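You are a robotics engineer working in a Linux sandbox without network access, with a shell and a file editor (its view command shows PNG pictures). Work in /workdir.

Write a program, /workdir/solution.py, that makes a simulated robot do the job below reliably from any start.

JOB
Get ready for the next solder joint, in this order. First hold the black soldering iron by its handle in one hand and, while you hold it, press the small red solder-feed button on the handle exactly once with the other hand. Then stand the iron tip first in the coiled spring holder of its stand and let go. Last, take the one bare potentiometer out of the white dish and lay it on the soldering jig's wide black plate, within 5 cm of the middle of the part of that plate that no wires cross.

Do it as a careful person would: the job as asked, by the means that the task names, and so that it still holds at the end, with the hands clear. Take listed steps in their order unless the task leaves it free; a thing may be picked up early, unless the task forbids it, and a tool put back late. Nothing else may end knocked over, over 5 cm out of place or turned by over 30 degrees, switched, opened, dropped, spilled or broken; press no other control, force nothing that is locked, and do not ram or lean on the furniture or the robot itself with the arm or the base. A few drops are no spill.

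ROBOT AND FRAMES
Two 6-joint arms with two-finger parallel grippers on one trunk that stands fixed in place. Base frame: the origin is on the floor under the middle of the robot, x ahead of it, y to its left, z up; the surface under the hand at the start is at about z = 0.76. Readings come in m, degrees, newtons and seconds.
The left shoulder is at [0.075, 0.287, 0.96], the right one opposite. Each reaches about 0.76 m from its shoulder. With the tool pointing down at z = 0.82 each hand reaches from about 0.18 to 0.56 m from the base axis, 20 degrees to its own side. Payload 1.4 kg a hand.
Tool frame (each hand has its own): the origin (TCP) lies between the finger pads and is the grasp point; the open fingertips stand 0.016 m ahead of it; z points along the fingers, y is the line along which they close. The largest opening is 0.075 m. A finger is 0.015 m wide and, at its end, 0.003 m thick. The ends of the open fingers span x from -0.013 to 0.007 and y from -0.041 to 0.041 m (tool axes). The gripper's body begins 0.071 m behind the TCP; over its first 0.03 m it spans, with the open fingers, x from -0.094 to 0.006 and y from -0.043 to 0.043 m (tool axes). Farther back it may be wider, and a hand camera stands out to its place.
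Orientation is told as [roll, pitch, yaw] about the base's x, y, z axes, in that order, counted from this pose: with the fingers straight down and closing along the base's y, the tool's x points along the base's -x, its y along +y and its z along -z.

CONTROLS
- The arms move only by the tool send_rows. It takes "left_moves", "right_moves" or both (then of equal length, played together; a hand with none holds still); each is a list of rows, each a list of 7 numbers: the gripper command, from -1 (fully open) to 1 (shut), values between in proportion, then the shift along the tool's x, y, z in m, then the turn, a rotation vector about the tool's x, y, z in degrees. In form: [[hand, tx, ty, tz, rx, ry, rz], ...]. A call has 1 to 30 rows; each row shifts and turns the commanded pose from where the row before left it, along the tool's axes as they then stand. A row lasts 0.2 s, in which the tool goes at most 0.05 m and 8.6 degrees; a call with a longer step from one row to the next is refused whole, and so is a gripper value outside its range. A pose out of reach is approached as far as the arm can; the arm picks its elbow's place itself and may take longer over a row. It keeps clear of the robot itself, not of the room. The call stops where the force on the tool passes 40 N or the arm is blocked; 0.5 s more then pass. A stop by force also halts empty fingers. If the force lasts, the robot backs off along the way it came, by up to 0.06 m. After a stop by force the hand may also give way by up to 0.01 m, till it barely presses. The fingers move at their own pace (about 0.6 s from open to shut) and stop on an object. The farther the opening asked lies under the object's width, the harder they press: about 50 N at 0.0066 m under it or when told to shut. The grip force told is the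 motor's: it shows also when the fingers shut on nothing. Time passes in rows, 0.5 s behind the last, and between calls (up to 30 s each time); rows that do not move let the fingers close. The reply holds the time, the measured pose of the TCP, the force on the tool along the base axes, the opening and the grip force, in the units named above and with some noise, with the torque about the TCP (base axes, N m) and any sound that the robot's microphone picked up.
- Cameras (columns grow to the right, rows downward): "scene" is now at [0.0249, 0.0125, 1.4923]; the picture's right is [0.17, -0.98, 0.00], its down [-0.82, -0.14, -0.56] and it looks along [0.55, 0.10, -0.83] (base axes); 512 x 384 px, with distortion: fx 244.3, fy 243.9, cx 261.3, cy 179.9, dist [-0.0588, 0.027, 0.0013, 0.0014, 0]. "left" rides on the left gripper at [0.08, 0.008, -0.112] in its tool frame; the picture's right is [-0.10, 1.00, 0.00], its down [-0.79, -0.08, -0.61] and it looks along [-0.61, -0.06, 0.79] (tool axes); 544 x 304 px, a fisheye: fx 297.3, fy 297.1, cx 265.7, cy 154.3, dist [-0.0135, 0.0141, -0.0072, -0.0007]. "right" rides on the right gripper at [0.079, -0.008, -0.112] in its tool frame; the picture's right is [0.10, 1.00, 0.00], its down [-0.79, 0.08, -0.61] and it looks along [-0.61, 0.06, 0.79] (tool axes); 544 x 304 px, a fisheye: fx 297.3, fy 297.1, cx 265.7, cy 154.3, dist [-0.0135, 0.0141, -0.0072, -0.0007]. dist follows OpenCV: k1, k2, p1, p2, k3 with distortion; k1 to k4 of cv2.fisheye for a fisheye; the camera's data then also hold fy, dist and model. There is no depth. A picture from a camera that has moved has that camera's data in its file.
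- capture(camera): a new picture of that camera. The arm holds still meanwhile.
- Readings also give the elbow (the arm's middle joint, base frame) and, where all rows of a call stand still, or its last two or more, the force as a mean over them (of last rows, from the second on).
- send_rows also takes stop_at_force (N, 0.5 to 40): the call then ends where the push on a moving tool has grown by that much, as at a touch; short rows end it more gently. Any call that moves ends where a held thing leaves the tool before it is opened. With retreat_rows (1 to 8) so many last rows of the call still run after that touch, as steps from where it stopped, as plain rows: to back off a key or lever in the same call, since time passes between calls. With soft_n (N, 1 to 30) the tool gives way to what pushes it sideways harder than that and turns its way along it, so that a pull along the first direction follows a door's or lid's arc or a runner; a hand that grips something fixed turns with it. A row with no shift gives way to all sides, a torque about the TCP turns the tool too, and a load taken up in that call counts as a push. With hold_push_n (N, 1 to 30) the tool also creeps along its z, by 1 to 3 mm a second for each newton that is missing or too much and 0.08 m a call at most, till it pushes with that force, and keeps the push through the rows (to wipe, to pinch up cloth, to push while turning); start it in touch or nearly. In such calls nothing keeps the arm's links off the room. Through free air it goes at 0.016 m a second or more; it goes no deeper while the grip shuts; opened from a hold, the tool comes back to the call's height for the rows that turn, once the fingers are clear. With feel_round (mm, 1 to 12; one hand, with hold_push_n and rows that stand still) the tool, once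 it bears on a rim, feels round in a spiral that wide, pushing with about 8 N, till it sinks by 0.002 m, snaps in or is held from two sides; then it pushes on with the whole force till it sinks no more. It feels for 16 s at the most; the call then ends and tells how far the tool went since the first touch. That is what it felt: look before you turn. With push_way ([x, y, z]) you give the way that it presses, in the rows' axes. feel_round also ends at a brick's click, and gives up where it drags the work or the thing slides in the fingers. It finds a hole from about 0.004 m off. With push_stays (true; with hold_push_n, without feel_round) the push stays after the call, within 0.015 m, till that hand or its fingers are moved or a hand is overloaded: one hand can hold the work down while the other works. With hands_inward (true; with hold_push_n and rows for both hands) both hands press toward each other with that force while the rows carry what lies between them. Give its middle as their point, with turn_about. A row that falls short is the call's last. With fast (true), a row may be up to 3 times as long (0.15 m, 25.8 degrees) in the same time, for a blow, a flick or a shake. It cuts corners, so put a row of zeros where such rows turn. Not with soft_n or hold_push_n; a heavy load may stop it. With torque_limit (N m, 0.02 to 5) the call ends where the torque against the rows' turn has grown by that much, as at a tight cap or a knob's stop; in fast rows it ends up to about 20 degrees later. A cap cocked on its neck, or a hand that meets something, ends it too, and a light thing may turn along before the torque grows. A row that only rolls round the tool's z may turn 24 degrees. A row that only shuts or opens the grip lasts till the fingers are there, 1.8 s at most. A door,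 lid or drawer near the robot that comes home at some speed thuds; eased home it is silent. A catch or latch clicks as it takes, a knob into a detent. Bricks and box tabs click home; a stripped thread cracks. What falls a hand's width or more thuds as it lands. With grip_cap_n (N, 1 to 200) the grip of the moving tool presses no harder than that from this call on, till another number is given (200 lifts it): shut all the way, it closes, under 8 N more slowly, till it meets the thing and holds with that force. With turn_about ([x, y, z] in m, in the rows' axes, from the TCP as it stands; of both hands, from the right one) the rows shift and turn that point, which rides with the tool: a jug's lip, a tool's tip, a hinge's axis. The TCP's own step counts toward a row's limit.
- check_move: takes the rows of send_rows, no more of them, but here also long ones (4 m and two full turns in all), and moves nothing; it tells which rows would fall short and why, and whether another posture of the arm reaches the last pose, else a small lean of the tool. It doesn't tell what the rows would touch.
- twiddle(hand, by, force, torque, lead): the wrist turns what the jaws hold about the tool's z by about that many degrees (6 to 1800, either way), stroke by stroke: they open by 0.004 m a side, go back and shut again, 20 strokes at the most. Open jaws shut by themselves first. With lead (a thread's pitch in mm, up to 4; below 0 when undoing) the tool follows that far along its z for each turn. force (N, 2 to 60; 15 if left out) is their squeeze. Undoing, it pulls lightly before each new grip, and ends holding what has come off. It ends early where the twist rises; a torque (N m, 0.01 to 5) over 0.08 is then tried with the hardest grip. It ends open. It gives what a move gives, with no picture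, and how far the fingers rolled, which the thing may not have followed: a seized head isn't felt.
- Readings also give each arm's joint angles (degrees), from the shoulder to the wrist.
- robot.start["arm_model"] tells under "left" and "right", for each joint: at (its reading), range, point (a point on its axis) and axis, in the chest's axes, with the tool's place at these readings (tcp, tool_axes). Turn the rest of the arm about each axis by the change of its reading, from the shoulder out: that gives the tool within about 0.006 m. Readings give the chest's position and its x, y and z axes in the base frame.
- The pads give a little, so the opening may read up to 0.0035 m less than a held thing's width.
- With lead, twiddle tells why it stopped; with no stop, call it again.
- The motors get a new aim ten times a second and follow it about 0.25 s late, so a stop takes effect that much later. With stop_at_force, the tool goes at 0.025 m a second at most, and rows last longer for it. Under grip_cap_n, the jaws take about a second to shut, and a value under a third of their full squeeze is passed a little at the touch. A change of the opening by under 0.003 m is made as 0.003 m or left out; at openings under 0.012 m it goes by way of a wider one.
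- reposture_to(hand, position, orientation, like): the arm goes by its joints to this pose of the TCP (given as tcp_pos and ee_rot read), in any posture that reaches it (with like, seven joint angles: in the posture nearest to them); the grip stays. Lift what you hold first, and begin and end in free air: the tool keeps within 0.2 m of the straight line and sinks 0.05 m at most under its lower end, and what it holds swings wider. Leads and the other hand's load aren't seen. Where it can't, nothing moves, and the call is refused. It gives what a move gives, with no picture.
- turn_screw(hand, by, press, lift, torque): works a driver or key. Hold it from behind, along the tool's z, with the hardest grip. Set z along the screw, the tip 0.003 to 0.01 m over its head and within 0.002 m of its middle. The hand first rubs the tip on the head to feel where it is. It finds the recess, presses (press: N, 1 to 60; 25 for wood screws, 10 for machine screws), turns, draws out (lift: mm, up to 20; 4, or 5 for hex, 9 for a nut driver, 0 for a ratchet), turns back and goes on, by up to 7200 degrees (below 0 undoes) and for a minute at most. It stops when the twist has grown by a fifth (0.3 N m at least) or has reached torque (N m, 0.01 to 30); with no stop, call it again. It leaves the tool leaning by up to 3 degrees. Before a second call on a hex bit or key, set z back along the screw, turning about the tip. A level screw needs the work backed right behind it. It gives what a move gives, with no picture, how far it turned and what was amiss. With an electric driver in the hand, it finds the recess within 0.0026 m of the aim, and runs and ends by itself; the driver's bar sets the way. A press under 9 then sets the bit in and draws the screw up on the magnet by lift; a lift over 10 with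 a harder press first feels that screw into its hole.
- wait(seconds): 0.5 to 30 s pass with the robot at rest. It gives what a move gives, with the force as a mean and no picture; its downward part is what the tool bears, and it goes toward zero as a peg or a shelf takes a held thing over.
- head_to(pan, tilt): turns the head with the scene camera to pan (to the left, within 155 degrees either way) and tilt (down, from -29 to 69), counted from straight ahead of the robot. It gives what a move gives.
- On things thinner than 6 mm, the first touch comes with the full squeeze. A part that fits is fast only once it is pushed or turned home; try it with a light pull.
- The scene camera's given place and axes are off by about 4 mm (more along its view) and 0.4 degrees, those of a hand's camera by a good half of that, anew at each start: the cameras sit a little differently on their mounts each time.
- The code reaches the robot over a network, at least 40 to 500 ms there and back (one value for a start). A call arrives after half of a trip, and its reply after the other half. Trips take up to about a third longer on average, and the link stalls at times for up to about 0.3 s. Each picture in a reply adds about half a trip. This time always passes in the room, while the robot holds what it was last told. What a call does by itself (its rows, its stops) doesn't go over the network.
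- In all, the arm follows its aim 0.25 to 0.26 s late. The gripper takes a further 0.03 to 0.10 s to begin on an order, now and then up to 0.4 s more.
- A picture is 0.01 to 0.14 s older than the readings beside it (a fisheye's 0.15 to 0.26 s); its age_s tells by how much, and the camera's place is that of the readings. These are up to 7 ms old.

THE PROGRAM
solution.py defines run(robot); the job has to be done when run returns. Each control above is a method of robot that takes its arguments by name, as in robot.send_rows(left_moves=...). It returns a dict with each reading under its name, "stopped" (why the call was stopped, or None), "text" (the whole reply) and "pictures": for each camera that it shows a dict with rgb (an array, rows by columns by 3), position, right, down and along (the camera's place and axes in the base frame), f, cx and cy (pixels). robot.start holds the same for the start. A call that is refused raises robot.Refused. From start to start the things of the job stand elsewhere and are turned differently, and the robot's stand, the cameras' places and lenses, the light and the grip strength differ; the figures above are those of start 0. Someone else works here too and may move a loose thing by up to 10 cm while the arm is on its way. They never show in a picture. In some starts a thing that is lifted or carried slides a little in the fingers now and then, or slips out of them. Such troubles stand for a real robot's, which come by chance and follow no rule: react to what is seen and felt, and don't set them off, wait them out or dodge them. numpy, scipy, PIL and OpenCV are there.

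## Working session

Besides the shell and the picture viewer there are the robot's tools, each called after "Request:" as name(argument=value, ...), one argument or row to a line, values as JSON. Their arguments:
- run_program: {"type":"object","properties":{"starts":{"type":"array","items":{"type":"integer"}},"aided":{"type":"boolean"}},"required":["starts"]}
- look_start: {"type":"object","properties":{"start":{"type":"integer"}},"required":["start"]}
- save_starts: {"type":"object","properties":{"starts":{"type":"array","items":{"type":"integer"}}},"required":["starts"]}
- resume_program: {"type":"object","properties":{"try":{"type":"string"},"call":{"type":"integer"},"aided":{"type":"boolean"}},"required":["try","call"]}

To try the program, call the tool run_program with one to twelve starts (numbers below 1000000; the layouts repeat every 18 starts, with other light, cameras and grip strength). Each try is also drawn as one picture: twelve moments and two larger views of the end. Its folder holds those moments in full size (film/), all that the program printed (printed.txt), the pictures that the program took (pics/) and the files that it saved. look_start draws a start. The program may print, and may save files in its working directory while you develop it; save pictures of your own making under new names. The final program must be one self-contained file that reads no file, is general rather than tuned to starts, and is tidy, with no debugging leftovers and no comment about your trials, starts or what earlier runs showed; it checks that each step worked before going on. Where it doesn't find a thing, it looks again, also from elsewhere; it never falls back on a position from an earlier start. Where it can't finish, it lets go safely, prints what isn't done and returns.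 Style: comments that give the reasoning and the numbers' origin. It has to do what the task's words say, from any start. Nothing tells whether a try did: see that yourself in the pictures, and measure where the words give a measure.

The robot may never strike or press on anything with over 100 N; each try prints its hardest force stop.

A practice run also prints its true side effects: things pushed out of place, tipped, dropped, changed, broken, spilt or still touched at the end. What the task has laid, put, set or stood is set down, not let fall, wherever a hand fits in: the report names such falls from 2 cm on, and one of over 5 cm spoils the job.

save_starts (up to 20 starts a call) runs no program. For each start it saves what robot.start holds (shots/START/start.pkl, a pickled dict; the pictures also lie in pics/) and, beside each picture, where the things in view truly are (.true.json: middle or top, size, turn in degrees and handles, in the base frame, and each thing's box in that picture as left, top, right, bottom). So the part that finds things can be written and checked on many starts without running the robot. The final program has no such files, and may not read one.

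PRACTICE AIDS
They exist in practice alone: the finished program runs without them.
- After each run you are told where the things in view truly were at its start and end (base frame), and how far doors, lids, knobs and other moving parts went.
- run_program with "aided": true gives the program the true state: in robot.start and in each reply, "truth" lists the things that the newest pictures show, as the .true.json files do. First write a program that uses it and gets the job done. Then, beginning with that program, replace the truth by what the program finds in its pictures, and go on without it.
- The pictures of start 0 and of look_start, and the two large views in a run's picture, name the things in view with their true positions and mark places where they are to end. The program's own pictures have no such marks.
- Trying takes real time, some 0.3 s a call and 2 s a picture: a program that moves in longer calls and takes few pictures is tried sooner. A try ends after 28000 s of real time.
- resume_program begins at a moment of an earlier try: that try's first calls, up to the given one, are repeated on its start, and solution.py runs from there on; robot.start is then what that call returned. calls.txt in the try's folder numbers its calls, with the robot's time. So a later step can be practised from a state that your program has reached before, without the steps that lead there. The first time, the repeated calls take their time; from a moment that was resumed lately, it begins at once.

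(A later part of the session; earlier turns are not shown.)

Request:
run_program(
  starts=[37,39,41,43,44,47,50,52,5,22,25,32],
  aided=true,
)

```text
start 37: the program ran to its end; ended at 228 s after 160 calls; force stops 0; side effects: none; picture: runs/027_start37/film.png
truly, at the start (base frame, m): soldering iron middle [0.269, -0.314, 0.771], turned 102.0 degrees; solder feed button middle [0.273, -0.312, 0.782], slid to -0.0 (shut 0.0, open 0.002); spring holder top [0.464, -0.216, 0.777], turned -90.0 degrees; jig-held potentiometer middle [0.42, 0.186, 0.773], turned -90.0 degrees; black jig plate top [0.28, -0.005, 0.779], turned -95.0 degrees; jig-held potentiometer middle [0.261, -0.054, 0.772], turned -95.0 degrees; jig-held potentiometer middle [0.276, -0.055, 0.772], turned -95.0 degrees; jig-held potentiometer middle [0.245, -0.052, 0.772], turned -95.0 degrees; jig-held potentiometer middle [0.292, -0.056, 0.772], turned -95.0 degrees; potentiometer shaft middle [0.26, -0.066, 0.77], turned to 150.0 degrees (shut 0.0, open 300.0); potentiometer shaft middle [0.275, -0.067, 0.77], turned to 150.0 degrees (shut 0.0, open 300.0); jig-held potentiometer middle [0.307, -0.058, 0.772], turned -95.0 degrees; potentiometer shaft middle [0.244, -0.064, 0.77], turned to 150.0 degrees (shut 0.0, open 300.0); potentiometer shaft middle [0.291, -0.069, 0.77], turned to 150.0 degrees (shut 0.0, open 300.0); soldering jig middle [0.319, -0.054, 0.77], turned -95.0 degrees; lead wire middle [0.355, -0.028, 0.78], turned to -0.7 degrees (shut 0.0, open 100.0)
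truly, at the end (base frame, m): soldering iron middle [0.469, -0.218, 0.889], turned 118.0 degrees; solder feed button middle [0.457, -0.222, 0.889], slid to -0.0 (shut 0.0, open 0.002); spring holder top [0.464, -0.216, 0.777], turned -90.0 degrees; black jig plate top [0.28, -0.005, 0.779], turned -95.0 degrees; potentiometer shaft middle [0.4, -0.078, 0.771], turned to 150.0 degrees (shut 0.0, open 300.0); wired potentiometer middle [0.401, -0.065, 0.772], turned -95.0 degrees; tip sponge middle [0.436, -0.167, 0.769]; potentiometer shaft middle [0.384, -0.076, 0.771], turned to 150.0 degrees (shut 0.0, open 300.0); rubber band middle [0.443, -0.077, 0.762]; wired potentiometer middle [0.385, -0.064, 0.772], turned -95.0 degrees; lead wire middle [0.401, -0.031, 0.78], turned to -0.1 degrees (shut 0.0, open 100.0); rubber band middle [0.449, -0.081, 0.761]; potentiometer shaft middle [0.369, -0.075, 0.771], turned to 150.0 degrees (shut 0.0, open 300.0); lead wire middle [0.385, -0.03, 0.78], turned to -0.7 degrees (shut 0.0, open 100.0); wired potentiometer middle [0.37, -0.062, 0.772], turned -95.0 degrees; iron stand middle [0.463, -0.195, 0.804], turned -132.0 degrees
truly, parts that move: solder feed button slides from 0 (shut) to 2 (open) mm: -0 at the start, -0 to 2 on the way, -0 at the end; potentiometer shaft turns from 0 (shut) to 300 (open) degrees: 150 at the start, 150 to 150 on the way, 150 at the end; potentiometer shaft turns from 0 (shut) to 300 (open) degrees: 150 at the start, 150 to 150 on the way, 150 at the end; potentiometer shaft turns from 0 (shut) to 300 (open) degrees: 150 at the start, 150 to 150 on the way, 150 at the end; potentiometer shaft turns from 0 (shut) to 300 (open) degrees: 150 at the start, 150 to 150 on the way, 150 at the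 end; lead wire turns from 0 (shut) to 100 (open) degrees: -0.7 at the start, -0.7 to -0 on the way, -0.1 at the end; lead plug turns from 0 (shut) to 100 (open) degrees: -0 at the start, -0 to -0 on the way, -0 at the end; lead plug turns from 0 (shut) to 100 (open) degrees: -0 at the start, -0 to -0 on the way, -0 at the end

start 39: the program ran to its end; ended at 197 s after 158 calls; force stops 0; side effects: none; picture: runs/027_start39/film.png
truly, at the start (base frame, m): soldering iron middle [0.343, -0.269, 0.771], turned 112.0 degrees; solder feed button middle [0.347, -0.268, 0.782], slid to -0.0 (shut 0.0, open 0.002); spring holder top [0.564, -0.166, 0.777], turned -90.0 degrees; jig-held potentiometer middle [0.52, 0.236, 0.773], turned -90.0 degrees; black jig plate top [0.38, 0.045, 0.779], turned -95.0 degrees; jig-held potentiometer middle [0.345, -0.002, 0.772], turned -95.0 degrees; potentiometer shaft middle [0.344, -0.014, 0.77], turned to 150.0 degrees (shut 0.0, open 300.0); jig-held potentiometer middle [0.361, -0.004, 0.772], turned -95.0 degrees; potentiometer shaft middle [0.36, -0.016, 0.77], turned to 150.0 degrees (shut 0.0, open 300.0); lead plug middle [0.377, 0.106, 0.763], turned to -0.1 degrees (shut 0.0, open 100.0); jig-held potentiometer middle [0.376, -0.005, 0.772], turned -95.0 degrees; jig-held potentiometer middle [0.392, -0.006, 0.772], turned -95.0 degrees; jig-held potentiometer middle [0.407, -0.008, 0.772], turned -95.0 degrees; soldering jig middle [0.419, -0.004, 0.77], turned -95.0 degrees; short paper sheet middle [0.387, -0.208, 0.76], its own corners [[0.311, -0.126, 0.76], [0.297, -0.266, 0.761], [0.461, -0.284, 0.76], [0.479, -0.156, 0.76]], 100% lying open; wire lead middle [0.366, 0.205, 0.762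], turned 95.0 degrees
truly, at the end (base frame, m): soldering iron middle [0.575, -0.164, 0.888], turned 169.0 degrees; solder feed button middle [0.563, -0.165, 0.89], slid to -0.0 (shut 0.0, open 0.002); spring holder top [0.564, -0.166, 0.777], turned -90.0 degrees; black jig plate top [0.38, 0.045, 0.779], turned -95.0 degrees; potentiometer shaft middle [0.484, -0.026, 0.771], turned to 150.0 degrees (shut 0.0, open 300.0); potentiometer shaft middle [0.5, -0.028, 0.771], turned to 150.0 degrees (shut 0.0, open 300.0); potentiometer shaft middle [0.469, -0.025, 0.771], turned to 150.0 degrees (shut 0.0, open 300.0); wired potentiometer middle [0.485, -0.014, 0.772], turned -95.0 degrees; wired potentiometer middle [0.501, -0.015, 0.772], turned -95.0 degrees; wired potentiometer middle [0.47, -0.012, 0.772], turned -95.0 degrees; potentiometer shaft middle [0.453, -0.024, 0.771], turned to 150.0 degrees (shut 0.0, open 300.0); lead wire middle [0.485, 0.02, 0.78], turned to -0.8 degrees (shut 0.0, open 100.0); lead wire middle [0.501, 0.019, 0.78], turned to -0.1 degrees (shut 0.0, open 100.0); wired potentiometer middle [0.454, -0.011, 0.772], turned -95.0 degrees; lead wire middle [0.469, 0.021, 0.78], turned to -0.7 degrees (shut 0.0, open 100.0); lead wire middle [0.455, 0.022, 0.78], turned to -0.7 degrees (shut 0.0, open 100.0)
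truly, parts that move: solder feed button slides from 0 (shut) to 2 (open) mm: -0 at the start, -0 to 1.3 on the way, -0 at the end; potentiometer shaft turns from 0 (shut) to 300 (open) degrees: 150 at the start, 150 to 150 on the way, 150 at the end; potentiometer shaft turns from 0 (shut) to 300 (open) degrees: 150 at the start, 150 to 150 on the way, 150 at the end; lead plug turns from 0 (shut) to 100 (open) degrees: -0.1 at the start, -0.1 to -0 on the way, -0 at the end; lead plug turns from 0 (shut) to 100 (open) degrees: -0 at the start, -0 to -0 on the way, -0 at the end; lead plug turns from 0 (shut) to 100 (open) degrees: -0 at the start, -0 to -0 on the way, -0 at the end; lead wire turns from 0 (shut) to 100 (open) degrees: 0 at the start, 0 to 0 on the way, 0 at the end; lead plug turns from 0 (shut) to 100 (open) degrees: -0 at the start, -0 to -0 on the way, -0 at the end

start 41: the program ran to its end; ended at 194 s after 146 calls; force stops 0; side effects: none; picture: runs/027_start41/film.png
truly, at the start (base frame, m): soldering iron middle [0.443, -0.255, 0.771], turned 105.0 degrees; spring holder top [0.664, -0.166, 0.777], turned -90.0 degrees; jig-held potentiometer middle [0.62, 0.236, 0.773], turned -90.0 degrees; black jig plate top [0.48, 0.045, 0.779], turned -95.0 degrees; jig-held potentiometer middle [0.445, -0.002, 0.772], turned -95.0 degrees; jig-held potentiometer middle [0.461, -0.004, 0.772], turned -95.0 degrees; jig-held potentiometer middle [0.476, -0.005, 0.772], turned -95.0 degrees; jig-held potentiometer middle [0.492, -0.006, 0.772], turned -95.0 degrees; jig-held potentiometer middle [0.508, -0.008, 0.772], turned -95.0 degrees; soldering jig middle [0.519, -0.004, 0.77], turned -95.0 degrees; jig-held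 potentiometer middle [0.523, -0.009, 0.772], turned -95.0 degrees; jig-held potentiometer middle [0.539, -0.01, 0.772], turned -95.0 degrees; lead plug middle [0.557, 0.113, 0.777], turned to 0.0 degrees (shut 0.0, open 100.0); lead wire middle [0.555, 0.022, 0.78], turned to -0.7 degrees (shut 0.0, open 100.0); iron cable middle [0.529, -0.608, 0.764]; solder feed tube middle [0.517, -0.641, 0.764]
truly, at the end (base frame, m): soldering iron middle [0.677, -0.16, 0.887], turned -162.0 degrees; solder feed button middle [0.665, -0.162, 0.889], slid to -0.0 (shut 0.0, open 0.002); spring holder top [0.664, -0.166, 0.777], turned -90.0 degrees; black jig plate top [0.48, 0.045, 0.779], turned -95.0 degrees; lead wire middle [0.555, 0.022, 0.78], turned to -0.7 degrees (shut 0.0, open 100.0); lead wire middle [0.569, 0.021, 0.78], turned to -0.8 degrees (shut 0.0, open 100.0); lead wire middle [0.555, 0.056, 0.78], turned to -0.0 degrees (shut 0.0, open 100.0); lead wire middle [0.585, 0.02, 0.78], turned to -0.8 degrees (shut 0.0, open 100.0); lead wire middle [0.572, 0.056, 0.78], turned to 0.0 degrees (shut 0.0, open 100.0); lead wire middle [0.585, 0.054, 0.78], turned to 0.0 degrees (shut 0.0, open 100.0); lead wire middle [0.601, 0.019, 0.78], turned to -0.1 degrees (shut 0.0, open 100.0); lead wire middle [0.552, 0.079, 0.78], turned to -0.0 degrees (shut 0.0, open 100.0); jig-held potentiometer middle [0.539, -0.011, 0.772], turned -95.0 degrees; jig-held potentiometer middle [0.523, -0.009, 0.772], turned -95.0 degrees; wired potentiometer middle [0.554, -0.011, 0.772], turned -95.0 degrees; jig-held potentiometer middle [0.508, -0.008, 0.772], turned -95.0 degrees
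truly, parts that move: lead plug turns from 0 (shut) to 100 (open) degrees: 0 at the start, 0 to 0 on the way, 0 at the end; lead wire turns from 0 (shut) to 100 (open) degrees: -0.7 at the start, -0.7 to -0.7 on the way, -0.7 at the end; lead plug turns from 0 (shut) to 100 (open) degrees: -0 at the start, -0 to -0 on the way, -0 at the end; lead plug turns from 0 (shut) to 100 (open) degrees: -0 at the start, -0 to -0 on the way, -0 at the end; lead plug turns from 0 (shut) to 100 (open) degrees: -0 at the start, -0 to -0 on the way, -0 at the end; lead plug turns from 0 (shut) to 100 (open) degrees: -0 at the start, -0 to -0 on the way, -0 at the end; lead plug turns from 0 (shut) to 100 (open) degrees: 0 at the start, 0 to 0 on the way, 0 at the end; lead plug turns from 0 (shut) to 100 (open) degrees: -0 at the start, -0 to -0 on the way, -0 at the end

start 43: the program ran to its end; ended at 210 s after 145 calls; force stops 0; side effects: none; picture: runs/027_start43/film.png
truly, at the start (base frame, m): soldering iron middle [0.418, -0.19, 0.771], turned 102.0 degrees; solder feed button middle [0.422, -0.188, 0.782], slid to -0.0 (shut 0.0, open 0.002); spring holder top [0.614, -0.116, 0.777], turned -90.0 degrees; jig-held potentiometer middle [0.57, 0.286, 0.773], turned -90.0 degrees; black jig plate top [0.43, 0.095, 0.779], turned -95.0 degrees; jig-held potentiometer middle [0.395, 0.048, 0.772], turned -95.0 degrees; potentiometer shaft middle [0.394, 0.036, 0.77], turned to 150.0 degrees (shut 0.0, open 300.0); jig-held potentiometer middle [0.411, 0.046, 0.772], turned -95.0 degrees; jig-held potentiometer middle [0.426, 0.045, 0.772], turned -95.0 degrees; lead plug middle [0.427, 0.156, 0.763], turned to -0.1 degrees (shut 0.0,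 open 100.0); jig-held potentiometer middle [0.442, 0.044, 0.772], turned -95.0 degrees; short paper sheet middle [0.437, -0.158, 0.76], its own corners [[0.361, -0.076, 0.76], [0.347, -0.216, 0.76], [0.511, -0.234, 0.76], [0.529, -0.106, 0.76]], 100% lying open; jig-held potentiometer middle [0.457, 0.042, 0.772], turned -95.0 degrees; soldering jig middle [0.469, 0.046, 0.77], turned -95.0 degrees; jig-held potentiometer middle [0.473, 0.041, 0.772], turned -95.0 degrees; wire lead middle [0.416, 0.255, 0.762], turned 95.0 degrees
truly, at the end (base frame, m): soldering iron middle [0.627, -0.109, 0.887], turned -157.0 degrees; solder feed button middle [0.615, -0.11, 0.889], slid to -0.0 (shut 0.0, open 0.002); spring holder top [0.614, -0.116, 0.777], turned -90.0 degrees; black jig plate top [0.43, 0.095, 0.779], turned -95.0 degrees; lead wire middle [0.519, 0.071, 0.78], turned to -0.7 degrees (shut 0.0, open 100.0); lead wire middle [0.535, 0.07, 0.78], turned to -0.7 degrees (shut 0.0, open 100.0); lead wire middle [0.505, 0.072, 0.78], turned to -0.7 degrees (shut 0.0, open 100.0); lead wire middle [0.551, 0.069, 0.78], turned to -0.0 degrees (shut 0.0, open 100.0); wired potentiometer middle [0.52, 0.038, 0.772], turned -95.0 degrees; wired potentiometer middle [0.535, 0.036, 0.772], turned -95.0 degrees; wired potentiometer middle [0.504, 0.039, 0.772], turned -95.0 degrees; potentiometer shaft middle [0.519, 0.025, 0.771], turned to 150.0 degrees (shut 0.0, open 300.0); potentiometer shaft middle [0.534, 0.024, 0.771], turned to 150.0 degrees (shut 0.0, open 300.0); wired potentiometer middle [0.551, 0.035, 0.772], turned -95.0 degrees; potentiometer shaft middle [0.503, 0.027, 0.771], turned to 150.0 degrees (shut 0.0, open 300.0); lead wire middle [0.534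, 0.104, 0.78], turned to 0.0 degrees (shut 0.0, open 100.0)
truly, parts that move: solder feed button slides from 0 (shut) to 2 (open) mm: -0 at the start, -0 to 2 on the way, -0 at the end; potentiometer shaft turns from 0 (shut) to 300 (open) degrees: 150 at the start, 150 to 150 on the way, 150 at the end; lead plug turns from 0 (shut) to 100 (open) degrees: -0.1 at the start, -0.1 to -0.1 on the way, -0.1 at the end; lead plug turns from 0 (shut) to 100 (open) degrees: -0 at the start, -0 to -0 on the way, -0 at the end; lead plug turns from 0 (shut) to 100 (open) degrees: 0 at the start, 0 to 0 on the way, 0 at the end; lead plug turns from 0 (shut) to 100 (open) degrees: -0 at the start, -0 to -0 on the way, -0 at the end; lead plug turns from 0 (shut) to 100 (open) degrees: -0 at the start, -0 to -0 on the way, -0 at the end; lead wire turns from 0 (shut) to 100 (open) degrees: 0 at the start, 0 to 0 on the way, 0 at the end

start 44: the program ran to its end; ended at 317 s after 233 calls; force stops 0; side effects: none; picture: runs/027_start44/film.png
truly, at the start (base frame, m): soldering iron middle [0.365, -0.299, 0.771], turned 96.0 degrees; solder feed button middle [0.369, -0.298, 0.782], slid to -0.0 (shut 0.0, open 0.002); spring holder top [0.564, -0.216, 0.777], turned -90.0 degrees; jig-held potentiometer middle [0.52, 0.186, 0.773], turned -90.0 degrees; black jig plate top [0.38, -0.005, 0.779], turned -95.0 degrees; short paper sheet middle [0.387, -0.258, 0.76], its own corners [[0.311, -0.176, 0.76], [0.297, -0.316, 0.76], [0.461, -0.334, 0.76], [0.479, -0.206, 0.76]], 100% lying open; pen cap middle [0.457, -0.252, 0.763], turned 94.0 degrees; packing tape roll middle [0.513, -0.324, 0.797], turned -90.0 degrees; jig-held potentiometer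 middle [0.345, -0.052, 0.772], turned -95.0 degrees; potentiometer shaft middle [0.344, -0.065, 0.77], turned to 150.0 degrees (shut 0.0, open 300.0); jig-held potentiometer middle [0.361, -0.054, 0.772], turned -95.0 degrees; lead plug middle [0.377, 0.056, 0.763], turned to -0.2 degrees (shut 0.0, open 100.0); potentiometer shaft middle [0.36, -0.066, 0.77], turned to 150.0 degrees (shut 0.0, open 300.0); jig-held potentiometer middle [0.376, -0.055, 0.772], turned -95.0 degrees; potentiometer shaft middle [0.375, -0.067, 0.77], turned to 150.0 degrees (shut 0.0, open 300.0); jig-held potentiometer middle [0.392, -0.056, 0.772], turned -95.0 degrees
truly, at the end (base frame, m): soldering iron middle [0.577, -0.21, 0.887], turned -164.0 degrees; solder feed button middle [0.565, -0.212, 0.889], slid to -0.0 (shut 0.0, open 0.002); spring holder top [0.564, -0.216, 0.777], turned -90.0 degrees; black jig plate top [0.381, -0.004, 0.779], turned -95.0 degrees; lead wire middle [0.456, -0.028, 0.78], turned to -1.1 degrees (shut 0.0, open 100.0); lead wire middle [0.469, -0.028, 0.78], turned to -1.1 degrees (shut 0.0, open 100.0); lead wire middle [0.486, -0.03, 0.78], turned to -1.1 degrees (shut 0.0, open 100.0); lead wire middle [0.501, -0.03, 0.781], turned to -0.4 degrees (shut 0.0, open 100.0); wired potentiometer middle [0.455, -0.061, 0.772], turned -95.0 degrees; jig-held potentiometer middle [0.439, -0.06, 0.772], turned -95.0 degrees; wired potentiometer middle [0.47, -0.062, 0.772], turned -95.0 degrees; potentiometer shaft middle [0.454, -0.073, 0.771], turned to 150.0 degrees (shut 0.0, open 300.0); potentiometer shaft middle [0.469, -0.074, 0.771], turned to 150.0 degrees (shut 0.0, open 300.0); potentiometer shaft middle [0.438, -0.072, 0.77], turned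 to 150.0 degrees (shut 0.0, open 300.0); wired potentiometer middle [0.486, -0.063, 0.772], turned -95.0 degrees; jig-held potentiometer middle [0.424, -0.059, 0.772], turned -95.0 degrees
truly, parts that move: solder feed button slides from 0 (shut) to 2 (open) mm: -0 at the start, -0 to 2 on the way, -0 at the end; potentiometer shaft turns from 0 (shut) to 300 (open) degrees: 150 at the start, 150 to 150 on the way, 150 at the end; lead plug turns from 0 (shut) to 100 (open) degrees: -0.2 at the start, -0.2 to -0.2 on the way, -0.2 at the end; potentiometer shaft turns from 0 (shut) to 300 (open) degrees: 150 at the start, 150 to 150 on the way, 150 at the end; potentiometer shaft turns from 0 (shut) to 300 (open) degrees: 150 at the start, 150 to 150 on the way, 150 at the end; lead plug turns from 0 (shut) to 100 (open) degrees: -0 at the start, -0 to -0 on the way, -0 at the end; lead plug turns from 0 (shut) to 100 (open) degrees: -0 at the start, -0 to -0 on the way, -0 at the end; lead plug turns from 0 (shut) to 100 (open) degrees: -0 at the start, -0 to -0 on the way, -0 at the end

start 47: the program ran to its end; ended at 284 s after 195 calls; force stops 0; side effects: feed tube is still touched; picture: runs/027_start47/film.png
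truly, at the start (base frame, m): soldering iron middle [0.29, -0.169, 0.771], turned 105.0 degrees; solder feed button middle [0.294, -0.168, 0.782], slid to -0.0 (shut 0.0, open 0.002); spring holder top [0.514, -0.066, 0.777], turned -90.0 degrees; jig-held potentiometer middle [0.47, 0.336, 0.773], turned -90.0 degrees; black jig plate top [0.33, 0.145, 0.779], turned -95.0 degrees; short paper sheet middle [0.337, -0.108, 0.76], its own corners [[0.261, -0.026, 0.76], [0.247, -0.166, 0.761], [0.411, -0.184, 0.76], [0.429, -0.056, 0.76]], 100% lying open; jig-held potentiometer middle [0.295, 0.098, 0.772], turned -95.0 degrees; jig-held potentiometer middle [0.311, 0.096, 0.772], turned -95.0 degrees; lead plug middle [0.327, 0.206, 0.763], turned to -0.1 degrees (shut 0.0, open 100.0); jig-held potentiometer middle [0.326, 0.095, 0.772], turned -95.0 degrees; packing tape roll middle [0.463, -0.174, 0.797], turned -90.0 degrees; potentiometer shaft middle [0.294, 0.086, 0.77], turned to 150.0 degrees (shut 0.0, open 300.0); pen cap middle [0.407, -0.102, 0.763], turned 94.0 degrees; jig-held potentiometer middle [0.342, 0.094, 0.772], turned -95.0 degrees; potentiometer shaft middle [0.31, 0.084, 0.77], turned to 150.0 degrees (shut 0.0, open 300.0); potentiometer shaft middle [0.325, 0.083, 0.77], turned to 150.0 degrees (shut 0.0, open 300.0)
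truly, at the end (base frame, m): soldering iron middle [0.293, -0.542, 0.886], turned 40.0 degrees; solder feed button middle [0.299, -0.532, 0.889], slid to -0.0 (shut 0.0, open 0.002); spring holder top [0.523, -0.064, 0.777], turned -90.0 degrees; black jig plate top [0.33, 0.145, 0.779], turned -95.0 degrees; solder feed tube middle [0.345, -0.505, 0.871]; iron cable middle [0.378, -0.421, 0.841]; cream card sheet middle [0.404, 0.412, 0.76], its own corners [[0.264, 0.602, 0.76], [0.26, 0.232, 0.76], [0.543, 0.222, 0.761], [0.547, 0.592, 0.76]], 100% lying open; packing tape roll middle [0.413, -0.324, 0.796], turned 126.0 degrees; lead plug middle [0.291, 0.672, 0.766], turned to -0.0 degrees (shut 0.0, open 100.0); station power switch middle [0.527, -0.516, 0.835], turned to -13.0 degrees (shut -13.0, open 13.0); lead dish middle [0.355, 0.69, 0.773], turned -90.0 degrees; weighing dish middle [0.47, 0.359, 0.77], turned -90.0 degrees; feed dial middle [0.52, -0.465, 0.795], turned to 90.0 degrees (shut 0.0, open 270.0); heat dial middle [0.52, -0.416, 0.795], turned to 162.0 degrees (shut 0.0, open 270.0); spare solder spool middle [0.52, -0.345, 0.775], turned -90.0 degrees; alcohol dispenser middle [0.54, -0.6, 0.792], turned -90.0 degrees
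truly, parts that move: solder feed button slides from 0 (shut) to 2 (open) mm: -0 at the start, -0 to 2 on the way, -0 at the end; lead plug turns from 0 (shut) to 100 (open) degrees: -0.1 at the start, -0.1 to -0 on the way, -0 at the end; potentiometer shaft turns from 0 (shut) to 300 (open) degrees: 150 at the start, 150 to 150 on the way, 150 at the end; potentiometer shaft turns from 0 (shut) to 300 (open) degrees: 150 at the start, 150 to 150 on the way, 150 at the end; potentiometer shaft turns from 0 (shut) to 300 (open) degrees: 150 at the start, 150 to 150 on the way, 150 at the end; lead plug turns from 0 (shut) to 100 (open) degrees: 0 at the start, 0 to 0 on the way, 0 at the end; lead plug turns from 0 (shut) to 100 (open) degrees: -0 at the start, -0 to -0 on the way, -0 at the end; lead plug turns from 0 (shut) to 100 (open) degrees: -0 at the start, -0 to -0 on the way, -0 at the end

start 50: the program ran to its end; ended at 256 s after 204 calls; force stops 0; side effects: none; picture: runs/027_start50/film.png
truly, at the start (base frame, m): soldering iron middle [0.4, -0.199, 0.771], turned 109.0 degrees; solder feed button middle [0.403, -0.197, 0.782], slid to -0.0 (shut 0.0, open 0.002); spring holder top [0.614, -0.116, 0.777], turned -90.0 degrees; jig-held potentiometer middle [0.57, 0.286, 0.773], turned -90.0 degrees; black jig plate top [0.43, 0.095, 0.779], turned -95.0 degrees; short paper sheet middle [0.437, -0.158, 0.76], its own corners [[0.361, -0.076, 0.76], [0.347, -0.216, 0.76], [0.511, -0.234, 0.76], [0.529, -0.106, 0.76]], 100% lying open; jig-held potentiometer middle [0.395, 0.048, 0.772], turned -95.0 degrees; jig-held potentiometer middle [0.411, 0.046, 0.772], turned -95.0 degrees; jig-held potentiometer middle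 [0.426, 0.045, 0.772], turned -95.0 degrees; lead plug middle [0.427, 0.156, 0.763], turned to -0.1 degrees (shut 0.0, open 100.0); jig-held potentiometer middle [0.442, 0.044, 0.772], turned -95.0 degrees; jig-held potentiometer middle [0.457, 0.042, 0.772], turned -95.0 degrees; lower paper sheet middle [0.478, -0.045, 0.76], its own corners [[0.376, 0.062, 0.76], [0.355, -0.128, 0.761], [0.58, -0.154, 0.76], [0.6, 0.039, 0.76]], 100% lying open; soldering jig middle [0.469, 0.046, 0.77], turned -95.0 degrees; wire lead middle [0.416, 0.255, 0.762], turned 95.0 degrees; pen cap middle [0.507, -0.152, 0.763], turned 95.0 degrees
truly, at the end (base frame, m): soldering iron middle [0.627, -0.107, 0.886], turned -149.0 degrees; solder feed button middle [0.615, -0.11, 0.889], slid to -0.0 (shut 0.0, open 0.002); spring holder top [0.614, -0.116, 0.777], turned -90.0 degrees; black jig plate top [0.43, 0.095, 0.779], turned -95.0 degrees; lead wire middle [0.519, 0.071, 0.78], turned to -0.7 degrees (shut 0.0, open 100.0); lead wire middle [0.505, 0.072, 0.78], turned to -0.7 degrees (shut 0.0, open 100.0); lead wire middle [0.535, 0.07, 0.78], turned to -0.7 degrees (shut 0.0, open 100.0); lead wire middle [0.551, 0.069, 0.78], turned to -0.0 degrees (shut 0.0, open 100.0); wired potentiometer middle [0.52, 0.038, 0.772], turned -95.0 degrees; wired potentiometer middle [0.504, 0.039, 0.772], turned -95.0 degrees; potentiometer shaft middle [0.519, 0.025, 0.771], turned to 150.0 degrees (shut 0.0, open 300.0); wired potentiometer middle [0.535, 0.036, 0.772], turned -95.0 degrees; potentiometer shaft middle [0.503, 0.027, 0.771], turned to 150.0 degrees (shut 0.0, open 300.0); potentiometer shaft middle [0.534, 0.024, 0.771], turned to 150.0 degrees (shut 0.0, open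 300.0); jig-held potentiometer middle [0.489, 0.04, 0.772], turned -95.0 degrees; wired potentiometer middle [0.551, 0.035, 0.772], turned -95.0 degrees
truly, parts that move: solder feed button slides from 0 (shut) to 2 (open) mm: -0 at the start, -0 to 2 on the way, -0 at the end; lead plug turns from 0 (shut) to 100 (open) degrees: -0.1 at the start, -0.1 to -0.1 on the way, -0.1 at the end; lead plug turns from 0 (shut) to 100 (open) degrees: -0 at the start, -0 to -0 on the way, -0 at the end; lead plug turns from 0 (shut) to 100 (open) degrees: -0 at the start, -0 to -0 on the way, -0 at the end; lead wire turns from 0 (shut) to 100 (open) degrees: 0 at the start, 0 to 0 on the way, 0 at the end; lead plug turns from 0 (shut) to 100 (open) degrees: -0 at the start, -0 to -0 on the way, -0 at the end; lead plug turns from 0 (shut) to 100 (open) degrees: 0 at the start, 0 to 0 on the way, 0 at the end; lead wire turns from 0 (shut) to 100 (open) degrees: -0 at the start, -0 to -0 on the way, -0 at the end

start 52: the program ran to its end; ended at 230 s after 175 calls; force stops 0; side effects: tip sponge was pushed out of place; picture: runs/027_start52/film.png
truly, at the start (base frame, m): soldering iron middle [0.398, -0.2, 0.771], turned 111.0 degrees; solder feed button middle [0.402, -0.198, 0.782], slid to -0.0 (shut 0.0, open 0.002); spring holder top [0.614, -0.116, 0.777], turned -90.0 degrees; jig-held potentiometer middle [0.57, 0.286, 0.773], turned -90.0 degrees; black jig plate top [0.43, 0.095, 0.779], turned -95.0 degrees; jig-held potentiometer middle [0.395, 0.048, 0.772], turned -95.0 degrees; potentiometer shaft middle [0.394, 0.036, 0.77], turned to 150.0 degrees (shut 0.0, open 300.0); short paper sheet middle [0.437, -0.158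, 0.76], its own corners [[0.361, -0.076, 0.76], [0.347, -0.216, 0.761], [0.511, -0.234, 0.76], [0.529, -0.106, 0.76]], 100% lying open; jig-held potentiometer middle [0.411, 0.046, 0.772], turned -95.0 degrees; potentiometer shaft middle [0.41, 0.034, 0.77], turned to 150.0 degrees (shut 0.0, open 300.0); jig-held potentiometer middle [0.426, 0.045, 0.772], turned -95.0 degrees; potentiometer shaft middle [0.425, 0.033, 0.77], turned to 150.0 degrees (shut 0.0, open 300.0); lead plug middle [0.427, 0.156, 0.763], turned to -0.1 degrees (shut 0.0, open 100.0); jig-held potentiometer middle [0.442, 0.044, 0.772], turned -95.0 degrees; potentiometer shaft middle [0.441, 0.031, 0.77], turned to 150.0 degrees (shut 0.0, open 300.0); jig-held potentiometer middle [0.457, 0.042, 0.772], turned -95.0 degrees
truly, at the end (base frame, m): soldering iron middle [0.626, -0.113, 0.887], turned -167.0 degrees; solder feed button middle [0.614, -0.114, 0.889], slid to -0.0 (shut 0.0, open 0.002); spring holder top [0.613, -0.118, 0.777], turned -88.0 degrees; black jig plate top [0.43, 0.095, 0.779], turned -95.0 degrees; lead wire middle [0.519, 0.071, 0.78], turned to -0.7 degrees (shut 0.0, open 100.0); lead wire middle [0.505, 0.072, 0.78], turned to -0.7 degrees (shut 0.0, open 100.0); lead wire middle [0.535, 0.07, 0.78], turned to -0.7 degrees (shut 0.0, open 100.0); lead wire middle [0.551, 0.069, 0.78], turned to -0.1 degrees (shut 0.0, open 100.0); wired potentiometer middle [0.52, 0.038, 0.772], turned -95.0 degrees; wired potentiometer middle [0.504, 0.039, 0.772], turned -95.0 degrees; potentiometer shaft middle [0.519, 0.025, 0.771], turned to 150.0 degrees (shut 0.0, open 300.0); wired potentiometer middle [0.535, 0.036, 0.772], turned -95.0 degrees; potentiometer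 shaft middle [0.503, 0.027, 0.771], turned to 150.0 degrees (shut 0.0, open 300.0); potentiometer shaft middle [0.534, 0.024, 0.771], turned to 150.0 degrees (shut 0.0, open 300.0); jig-held potentiometer middle [0.489, 0.04, 0.772], turned -95.0 degrees; potentiometer shaft middle [0.488, 0.027, 0.77], turned to 150.0 degrees (shut 0.0, open 300.0)
truly, parts that move: solder feed button slides from 0 (shut) to 2 (open) mm: -0 at the start, -0 to 2 on the way, -0 at the end; potentiometer shaft turns from 0 (shut) to 300 (open) degrees: 150 at the start, 150 to 150 on the way, 150 at the end; potentiometer shaft turns from 0 (shut) to 300 (open) degrees: 150 at the start, 150 to 150 on the way, 150 at the end; potentiometer shaft turns from 0 (shut) to 300 (open) degrees: 150 at the start, 150 to 150 on the way, 150 at the end; lead plug turns from 0 (shut) to 100 (open) degrees: -0.1 at the start, -0.1 to -0.1 on the way, -0.1 at the end; potentiometer shaft turns from 0 (shut) to 300 (open) degrees: 150 at the start, 150 to 150 on the way, 150 at the end; lead plug turns from 0 (shut) to 100 (open) degrees: -0 at the start, -0 to -0 on the way, -0 at the end; lead plug turns from 0 (shut) to 100 (open) degrees: -0 at the start, -0 to -0 on the way, -0 at the end

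start 5: the program ran to its end; ended at 197 s after 158 calls; force stops 0; side effects: none; picture: runs/027_start5/film.png
truly, at the start (base frame, m): soldering iron middle [0.443, -0.255, 0.771], turned 105.0 degrees; solder feed button middle [0.447, -0.254, 0.782], slid to -0.0 (shut 0.0, open 0.002); spring holder top [0.664, -0.166, 0.777], turned -90.0 degrees; jig-held potentiometer middle [0.62, 0.236, 0.773], turned -90.0 degrees; black jig plate top [0.48, 0.045, 0.779], turned -95.0 degrees; jig-held potentiometer middle [0.445, -0.002, 0.772], turned -95.0 degrees; short paper sheet middle [0.487, -0.208, 0.76], its own corners [[0.411, -0.126, 0.76], [0.397, -0.266, 0.761], [0.561, -0.284, 0.76], [0.579, -0.156, 0.76]], 100% lying open; lead plug middle [0.477, 0.106, 0.763], turned to -0.2 degrees (shut 0.0, open 100.0); jig-held potentiometer middle [0.461, -0.004, 0.772], turned -95.0 degrees; jig-held potentiometer middle [0.476, -0.005, 0.772], turned -95.0 degrees; jig-held potentiometer middle [0.492, -0.006, 0.772], turned -95.0 degrees; jig-held potentiometer middle [0.508, -0.008, 0.772], turned -95.0 degrees; soldering jig middle [0.519, -0.004, 0.77], turned -95.0 degrees; lower paper sheet middle [0.528, -0.095, 0.76], its own corners [[0.426, 0.012, 0.76], [0.405, -0.178, 0.761], [0.63, -0.204, 0.76], [0.65, -0.011, 0.76]], 100% lying open; pen cap middle [0.557, -0.202, 0.763], turned 95.0 degrees; jig-held potentiometer middle [0.523, -0.009, 0.772], turned -95.0 degrees
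truly, at the end (base frame, m): soldering iron middle [0.677, -0.16, 0.887], turned -163.0 degrees; solder feed button middle [0.665, -0.162, 0.889], slid to -0.0 (shut 0.0, open 0.002); spring holder top [0.664, -0.166, 0.777], turned -90.0 degrees; black jig plate top [0.48, 0.045, 0.779], turned -95.0 degrees; lead wire middle [0.555, 0.022, 0.78], turned to -0.8 degrees (shut 0.0, open 100.0); lead wire middle [0.569, 0.021, 0.78], turned to -0.8 degrees (shut 0.0, open 100.0); lead wire middle [0.555, 0.056, 0.78], turned to -0.0 degrees (shut 0.0, open 100.0); lead wire middle [0.585, 0.019, 0.78], turned to -0.8 degrees (shut 0.0, open 100.0); lead wire middle [0.573, 0.056, 0.78], turned to 0.0 degrees (shut 0.0, open 100.0); lead wire middle [0.585, 0.054, 0.78], turned to 0.0 degrees (shut 0.0, open 100.0); lead wire middle [0.601, 0.019, 0.78], turned to -0.1 degrees (shut 0.0, open 100.0); lead wire middle [0.552, 0.079, 0.78], turned to -0.0 degrees (shut 0.0, open 100.0); jig-held potentiometer middle [0.539, -0.011, 0.772], turned -95.0 degrees; jig-held potentiometer middle [0.523, -0.009, 0.772], turned -95.0 degrees; wired potentiometer middle [0.554, -0.011, 0.772], turned -95.0 degrees; lead wire middle [0.6, 0.055, 0.781], turned to -0.0 degrees (shut 0.0, open 100.0)
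truly, parts that move: solder feed button slides from 0 (shut) to 2 (open) mm: -0 at the start, -0 to 2 on the way, -0 at the end; lead plug turns from 0 (shut) to 100 (open) degrees: -0.2 at the start, -0.2 to -0.2 on the way, -0.2 at the end; lead plug turns from 0 (shut) to 100 (open) degrees: -0 at the start, -0 to -0 on the way, -0 at the end; lead plug turns from 0 (shut) to 100 (open) degrees: -0 at the start, -0 to -0 on the way, -0 at the end; lead plug turns from 0 (shut) to 100 (open) degrees: -0 at the start, -0 to -0 on the way, -0 at the end; lead wire turns from 0 (shut) to 100 (open) degrees: 0 at the start, 0 to 0 on the way, 0 at the end; lead plug turns from 0 (shut) to 100 (open) degrees: -0 at the start, -0 to -0 on the way, -0 at the end; lead wire turns from 0 (shut) to 100 (open) degrees: -0 at the start, -0 to -0 on the way, -0 at the end

start 22: the program ran to its end; ended at 204 s after 172 calls; force stops 0; side effects: none; picture: runs/027_start22/film.png
truly, at the start (base frame, m): soldering iron middle [0.421, -0.235, 0.771], turned 110.0 degrees; solder feed button middle [0.424, -0.233, 0.782], slid to -0.0 (shut 0.0, open 0.002); spring holder top [0.614, -0.166, 0.777], turned -90.0 degrees; jig-held potentiometer middle [0.57, 0.236, 0.773], turned -90.0 degrees; black jig plate top [0.43, 0.045, 0.779], turned -95.0 degrees; jig-held potentiometer middle [0.395, -0.002, 0.772], turned -95.0 degrees; jig-held potentiometer middle [0.411, -0.004, 0.772], turned -95.0 degrees; short paper sheet middle [0.437, -0.208, 0.76], its own corners [[0.361, -0.126, 0.76], [0.347, -0.266, 0.76], [0.511, -0.284, 0.76], [0.529, -0.156, 0.76]], 100% lying open; lead plug middle [0.427, 0.106, 0.763], turned to -0.1 degrees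 (shut 0.0, open 100.0); jig-held potentiometer middle [0.426, -0.005, 0.772], turned -95.0 degrees; jig-held potentiometer middle [0.442, -0.006, 0.772], turned -95.0 degrees; jig-held potentiometer middle [0.457, -0.008, 0.772], turned -95.0 degrees; soldering jig middle [0.469, -0.004, 0.77], turned -95.0 degrees; jig-held potentiometer middle [0.473, -0.009, 0.772], turned -95.0 degrees; pen cap middle [0.507, -0.202, 0.763], turned 95.0 degrees; lead wire middle [0.505, 0.022, 0.78], turned to -0.7 degrees (shut 0.0, open 100.0)
truly, at the end (base frame, m): soldering iron middle [0.627, -0.16, 0.887], turned -160.0 degrees; solder feed button middle [0.615, -0.161, 0.889], slid to -0.0 (shut 0.0, open 0.002); spring holder top [0.614, -0.166, 0.777], turned -90.0 degrees; black jig plate top [0.43, 0.045, 0.779], turned -95.0 degrees; lead wire middle [0.505, 0.022, 0.78], turned to -0.7 degrees (shut 0.0, open 100.0); lead wire middle [0.519, 0.021, 0.78], turned to -0.7 degrees (shut 0.0, open 100.0); lead wire middle [0.504, 0.056, 0.78], turned to -0.0 degrees (shut 0.0, open 100.0); lead wire middle [0.535, 0.02, 0.78], turned to -0.7 degrees (shut 0.0, open 100.0); lead wire middle [0.522, 0.056, 0.78], turned to 0.0 degrees (shut 0.0, open 100.0); lead wire middle [0.534, 0.054, 0.78], turned to 0.0 degrees (shut 0.0, open 100.0); lead wire middle [0.551, 0.019, 0.78], turned to -0.0 degrees (shut 0.0, open 100.0); lead wire middle [0.502, 0.079, 0.78], turned to -0.0 degrees (shut 0.0, open 100.0); lead wire middle [0.55, 0.055, 0.781], turned to -0.0 degrees (shut 0.0, open 100.0); lead wire middle [0.525, 0.08, 0.78], turned to -0.0 degrees (shut 0.0, open 100.0); lead wire middle [0.536, 0.078, 0.781], turned to -0.2 degrees (shut 0.0, open 100.0);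 jig-held potentiometer middle [0.489, -0.01, 0.772], turned -95.0 degrees
truly, parts that move: solder feed button slides from 0 (shut) to 2 (open) mm: -0 at the start, -0 to 2 on the way, -0 at the end; lead plug turns from 0 (shut) to 100 (open) degrees: -0.1 at the start, -0.1 to -0.1 on the way, -0.1 at the end; lead wire turns from 0 (shut) to 100 (open) degrees: -0.7 at the start, -0.7 to -0.7 on the way, -0.7 at the end; lead plug turns from 0 (shut) to 100 (open) degrees: -0 at the start, -0 to -0 on the way, -0 at the end; lead plug turns from 0 (shut) to 100 (open) degrees: -0 at the start, -0 to -0 on the way, -0 at the end; lead plug turns from 0 (shut) to 100 (open) degrees: -0 at the start, -0 to -0 on the way, -0 at the end; lead plug turns from 0 (shut) to 100 (open) degrees: -0 at the start, -0 to -0 on the way, -0 at the end; lead wire turns from 0 (shut) to 100 (open) degrees: -0 at the start, -0 to -0 on the way, -0 at the end

start 25: the program ran to its end; ended at 320 s after 198 calls; force stops 0; side effects: none; picture: runs/027_start25/film.png
truly, at the start (base frame, m): soldering iron middle [0.418, -0.19, 0.771], turned 102.0 degrees; solder feed button middle [0.422, -0.188, 0.782], slid to -0.0 (shut 0.0, open 0.002); spring holder top [0.614, -0.116, 0.777], turned -90.0 degrees; jig-held potentiometer middle [0.57, 0.286, 0.773], turned -90.0 degrees; black jig plate top [0.43, 0.095, 0.779], turned -95.0 degrees; jig-held potentiometer middle [0.395, 0.048, 0.772], turned -95.0 degrees; jig-held potentiometer middle [0.411, 0.046, 0.772], turned -95.0 degrees; lead plug middle [0.427, 0.156, 0.763], turned to -0.1 degrees (shut 0.0, open 100.0); jig-held potentiometer middle [0.426, 0.045, 0.772], turned -95.0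 degrees; jig-held potentiometer middle [0.442, 0.044, 0.772], turned -95.0 degrees; jig-held potentiometer middle [0.457, 0.042, 0.772], turned -95.0 degrees; soldering jig middle [0.469, 0.046, 0.77], turned -95.0 degrees; jig-held potentiometer middle [0.473, 0.041, 0.772], turned -95.0 degrees; lead plug middle [0.507, 0.164, 0.778], turned to 0.0 degrees (shut 0.0, open 100.0); lead wire middle [0.505, 0.072, 0.78], turned to -0.7 degrees (shut 0.0, open 100.0); jig-held potentiometer middle [0.489, 0.04, 0.772], turned -95.0 degrees
truly, at the end (base frame, m): soldering iron middle [0.63, -0.124, 0.887], turned -156.0 degrees; solder feed button middle [0.618, -0.124, 0.89], slid to -0.0 (shut 0.0, open 0.002); spring holder top [0.615, -0.132, 0.778], turned -88.0 degrees; black jig plate top [0.43, 0.095, 0.779], turned -95.0 degrees; lead wire middle [0.535, 0.07, 0.78], turned to -0.7 degrees (shut 0.0, open 100.0); lead wire middle [0.551, 0.069, 0.78], turned to -0.1 degrees (shut 0.0, open 100.0); lead wire middle [0.519, 0.071, 0.78], turned to -0.7 degrees (shut 0.0, open 100.0); lead wire middle [0.505, 0.072, 0.78], turned to -0.7 degrees (shut 0.0, open 100.0); wired potentiometer middle [0.535, 0.036, 0.772], turned -95.0 degrees; lead wire middle [0.534, 0.104, 0.78], turned to 0.0 degrees (shut 0.0, open 100.0); wired potentiometer middle [0.52, 0.038, 0.772], turned -95.0 degrees; wired potentiometer middle [0.551, 0.035, 0.772], turned -95.0 degrees; lead wire middle [0.55, 0.105, 0.781], turned to -0.0 degrees (shut 0.0, open 100.0); lead wire middle [0.522, 0.106, 0.78], turned to 0.0 degrees (shut 0.0, open 100.0); potentiometer shaft middle [0.534, 0.024, 0.771], turned to 150.0 degrees (shut 0.0, open 300.0); potentiometer shaft middle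 [0.519, 0.025, 0.771], turned to 150.0 degrees (shut 0.0, open 300.0)
truly, parts that move: solder feed button slides from 0 (shut) to 2 (open) mm: -0 at the start, -0 to 2 on the way, -0 at the end; lead plug turns from 0 (shut) to 100 (open) degrees: -0.1 at the start, -0.1 to -0.1 on the way, -0.1 at the end; lead plug turns from 0 (shut) to 100 (open) degrees: 0 at the start, 0 to 0 on the way, 0 at the end; lead wire turns from 0 (shut) to 100 (open) degrees: -0.7 at the start, -0.7 to -0.7 on the way, -0.7 at the end; lead plug turns from 0 (shut) to 100 (open) degrees: -0 at the start, -0 to -0 on the way, -0 at the end; lead plug turns from 0 (shut) to 100 (open) degrees: 0 at the start, 0 to 0 on the way, 0 at the end; lead plug turns from 0 (shut) to 100 (open) degrees: -0 at the start, -0 to -0 on the way, -0 at the end; lead wire turns from 0 (shut) to 100 (open) degrees: 0 at the start, 0 to 0 on the way, 0 at the end

start 32: the program ran to its end; ended at 221 s after 186 calls; force stops 0; side effects: none; picture: runs/027_start32/film.png
truly, at the start (base frame, m): soldering iron middle [0.4, -0.199, 0.771], turned 109.0 degrees; solder feed button middle [0.403, -0.197, 0.782], slid to -0.0 (shut 0.0, open 0.002); spring holder top [0.614, -0.116, 0.777], turned -90.0 degrees; jig-held potentiometer middle [0.57, 0.286, 0.773], turned -90.0 degrees; black jig plate top [0.43, 0.095, 0.779], turned -95.0 degrees; jig-held potentiometer middle [0.395, 0.048, 0.772], turned -95.0 degrees; potentiometer shaft middle [0.394, 0.036, 0.77], turned to 150.0 degrees (shut 0.0, open 300.0); jig-held potentiometer middle [0.411, 0.046, 0.772], turned -95.0 degrees; lead plug middle [0.427, 0.156, 0.763], turned to -0.1 degrees (shut 0.0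, open 100.0); jig-held potentiometer middle [0.426, 0.045, 0.772], turned -95.0 degrees; short paper sheet middle [0.437, -0.158, 0.76], its own corners [[0.361, -0.076, 0.76], [0.347, -0.216, 0.76], [0.511, -0.234, 0.76], [0.529, -0.106, 0.76]], 100% lying open; jig-held potentiometer middle [0.442, 0.044, 0.772], turned -95.0 degrees; wire lead middle [0.416, 0.255, 0.762], turned 95.0 degrees; jig-held potentiometer middle [0.457, 0.042, 0.772], turned -95.0 degrees; soldering jig middle [0.469, 0.046, 0.77], turned -95.0 degrees; jig-held potentiometer middle [0.473, 0.041, 0.772], turned -95.0 degrees
truly, at the end (base frame, m): soldering iron middle [0.627, -0.111, 0.887], turned -167.0 degrees; solder feed button middle [0.615, -0.112, 0.889], slid to -0.0 (shut 0.0, open 0.002); spring holder top [0.614, -0.116, 0.777], turned -90.0 degrees; black jig plate top [0.43, 0.095, 0.779], turned -95.0 degrees; lead wire middle [0.535, 0.07, 0.78], turned to -0.7 degrees (shut 0.0, open 100.0); lead wire middle [0.519, 0.071, 0.78], turned to -0.7 degrees (shut 0.0, open 100.0); lead wire middle [0.551, 0.069, 0.78], turned to -0.0 degrees (shut 0.0, open 100.0); lead wire middle [0.505, 0.072, 0.78], turned to -0.7 degrees (shut 0.0, open 100.0); wired potentiometer middle [0.52, 0.038, 0.772], turned -95.0 degrees; wired potentiometer middle [0.535, 0.036, 0.772], turned -95.0 degrees; potentiometer shaft middle [0.519, 0.025, 0.771], turned to 150.0 degrees (shut 0.0, open 300.0); potentiometer shaft middle [0.534, 0.024, 0.771], turned to 150.0 degrees (shut 0.0, open 300.0); wired potentiometer middle [0.504, 0.039, 0.772], turned -95.0 degrees; wired potentiometer middle [0.551, 0.035, 0.772], turned -95.0 degrees; potentiometer shaft middle [0.503, 0.027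, 0.771], turned to 150.0 degrees (shut 0.0, open 300.0); potentiometer shaft middle [0.55, 0.022, 0.771], turned to 150.0 degrees (shut 0.0, open 300.0)
truly, parts that move: solder feed button slides from 0 (shut) to 2 (open) mm: -0 at the start, -0 to 2 on the way, -0 at the end; potentiometer shaft turns from 0 (shut) to 300 (open) degrees: 150 at the start, 150 to 150 on the way, 150 at the end; lead plug turns from 0 (shut) to 100 (open) degrees: -0.1 at the start, -0.1 to -0.1 on the way, -0.1 at the end; lead plug turns from 0 (shut) to 100 (open) degrees: -0 at the start, -0 to -0 on the way, -0 at the end; lead plug turns from 0 (shut) to 100 (open) degrees: -0 at the start, -0 to -0 on the way, -0 at the end; lead wire turns from 0 (shut) to 100 (open) degrees: 0 at the start, 0 to 0 on the way, 0 at the end; lead plug turns from 0 (shut) to 100 (open) degrees: -0 at the start, -0 to -0 on the way, -0 at the end; lead wire turns from 0 (shut) to 100 (open) degrees: -0 at the start, -0 to -0 on the way, -0 at the end
```

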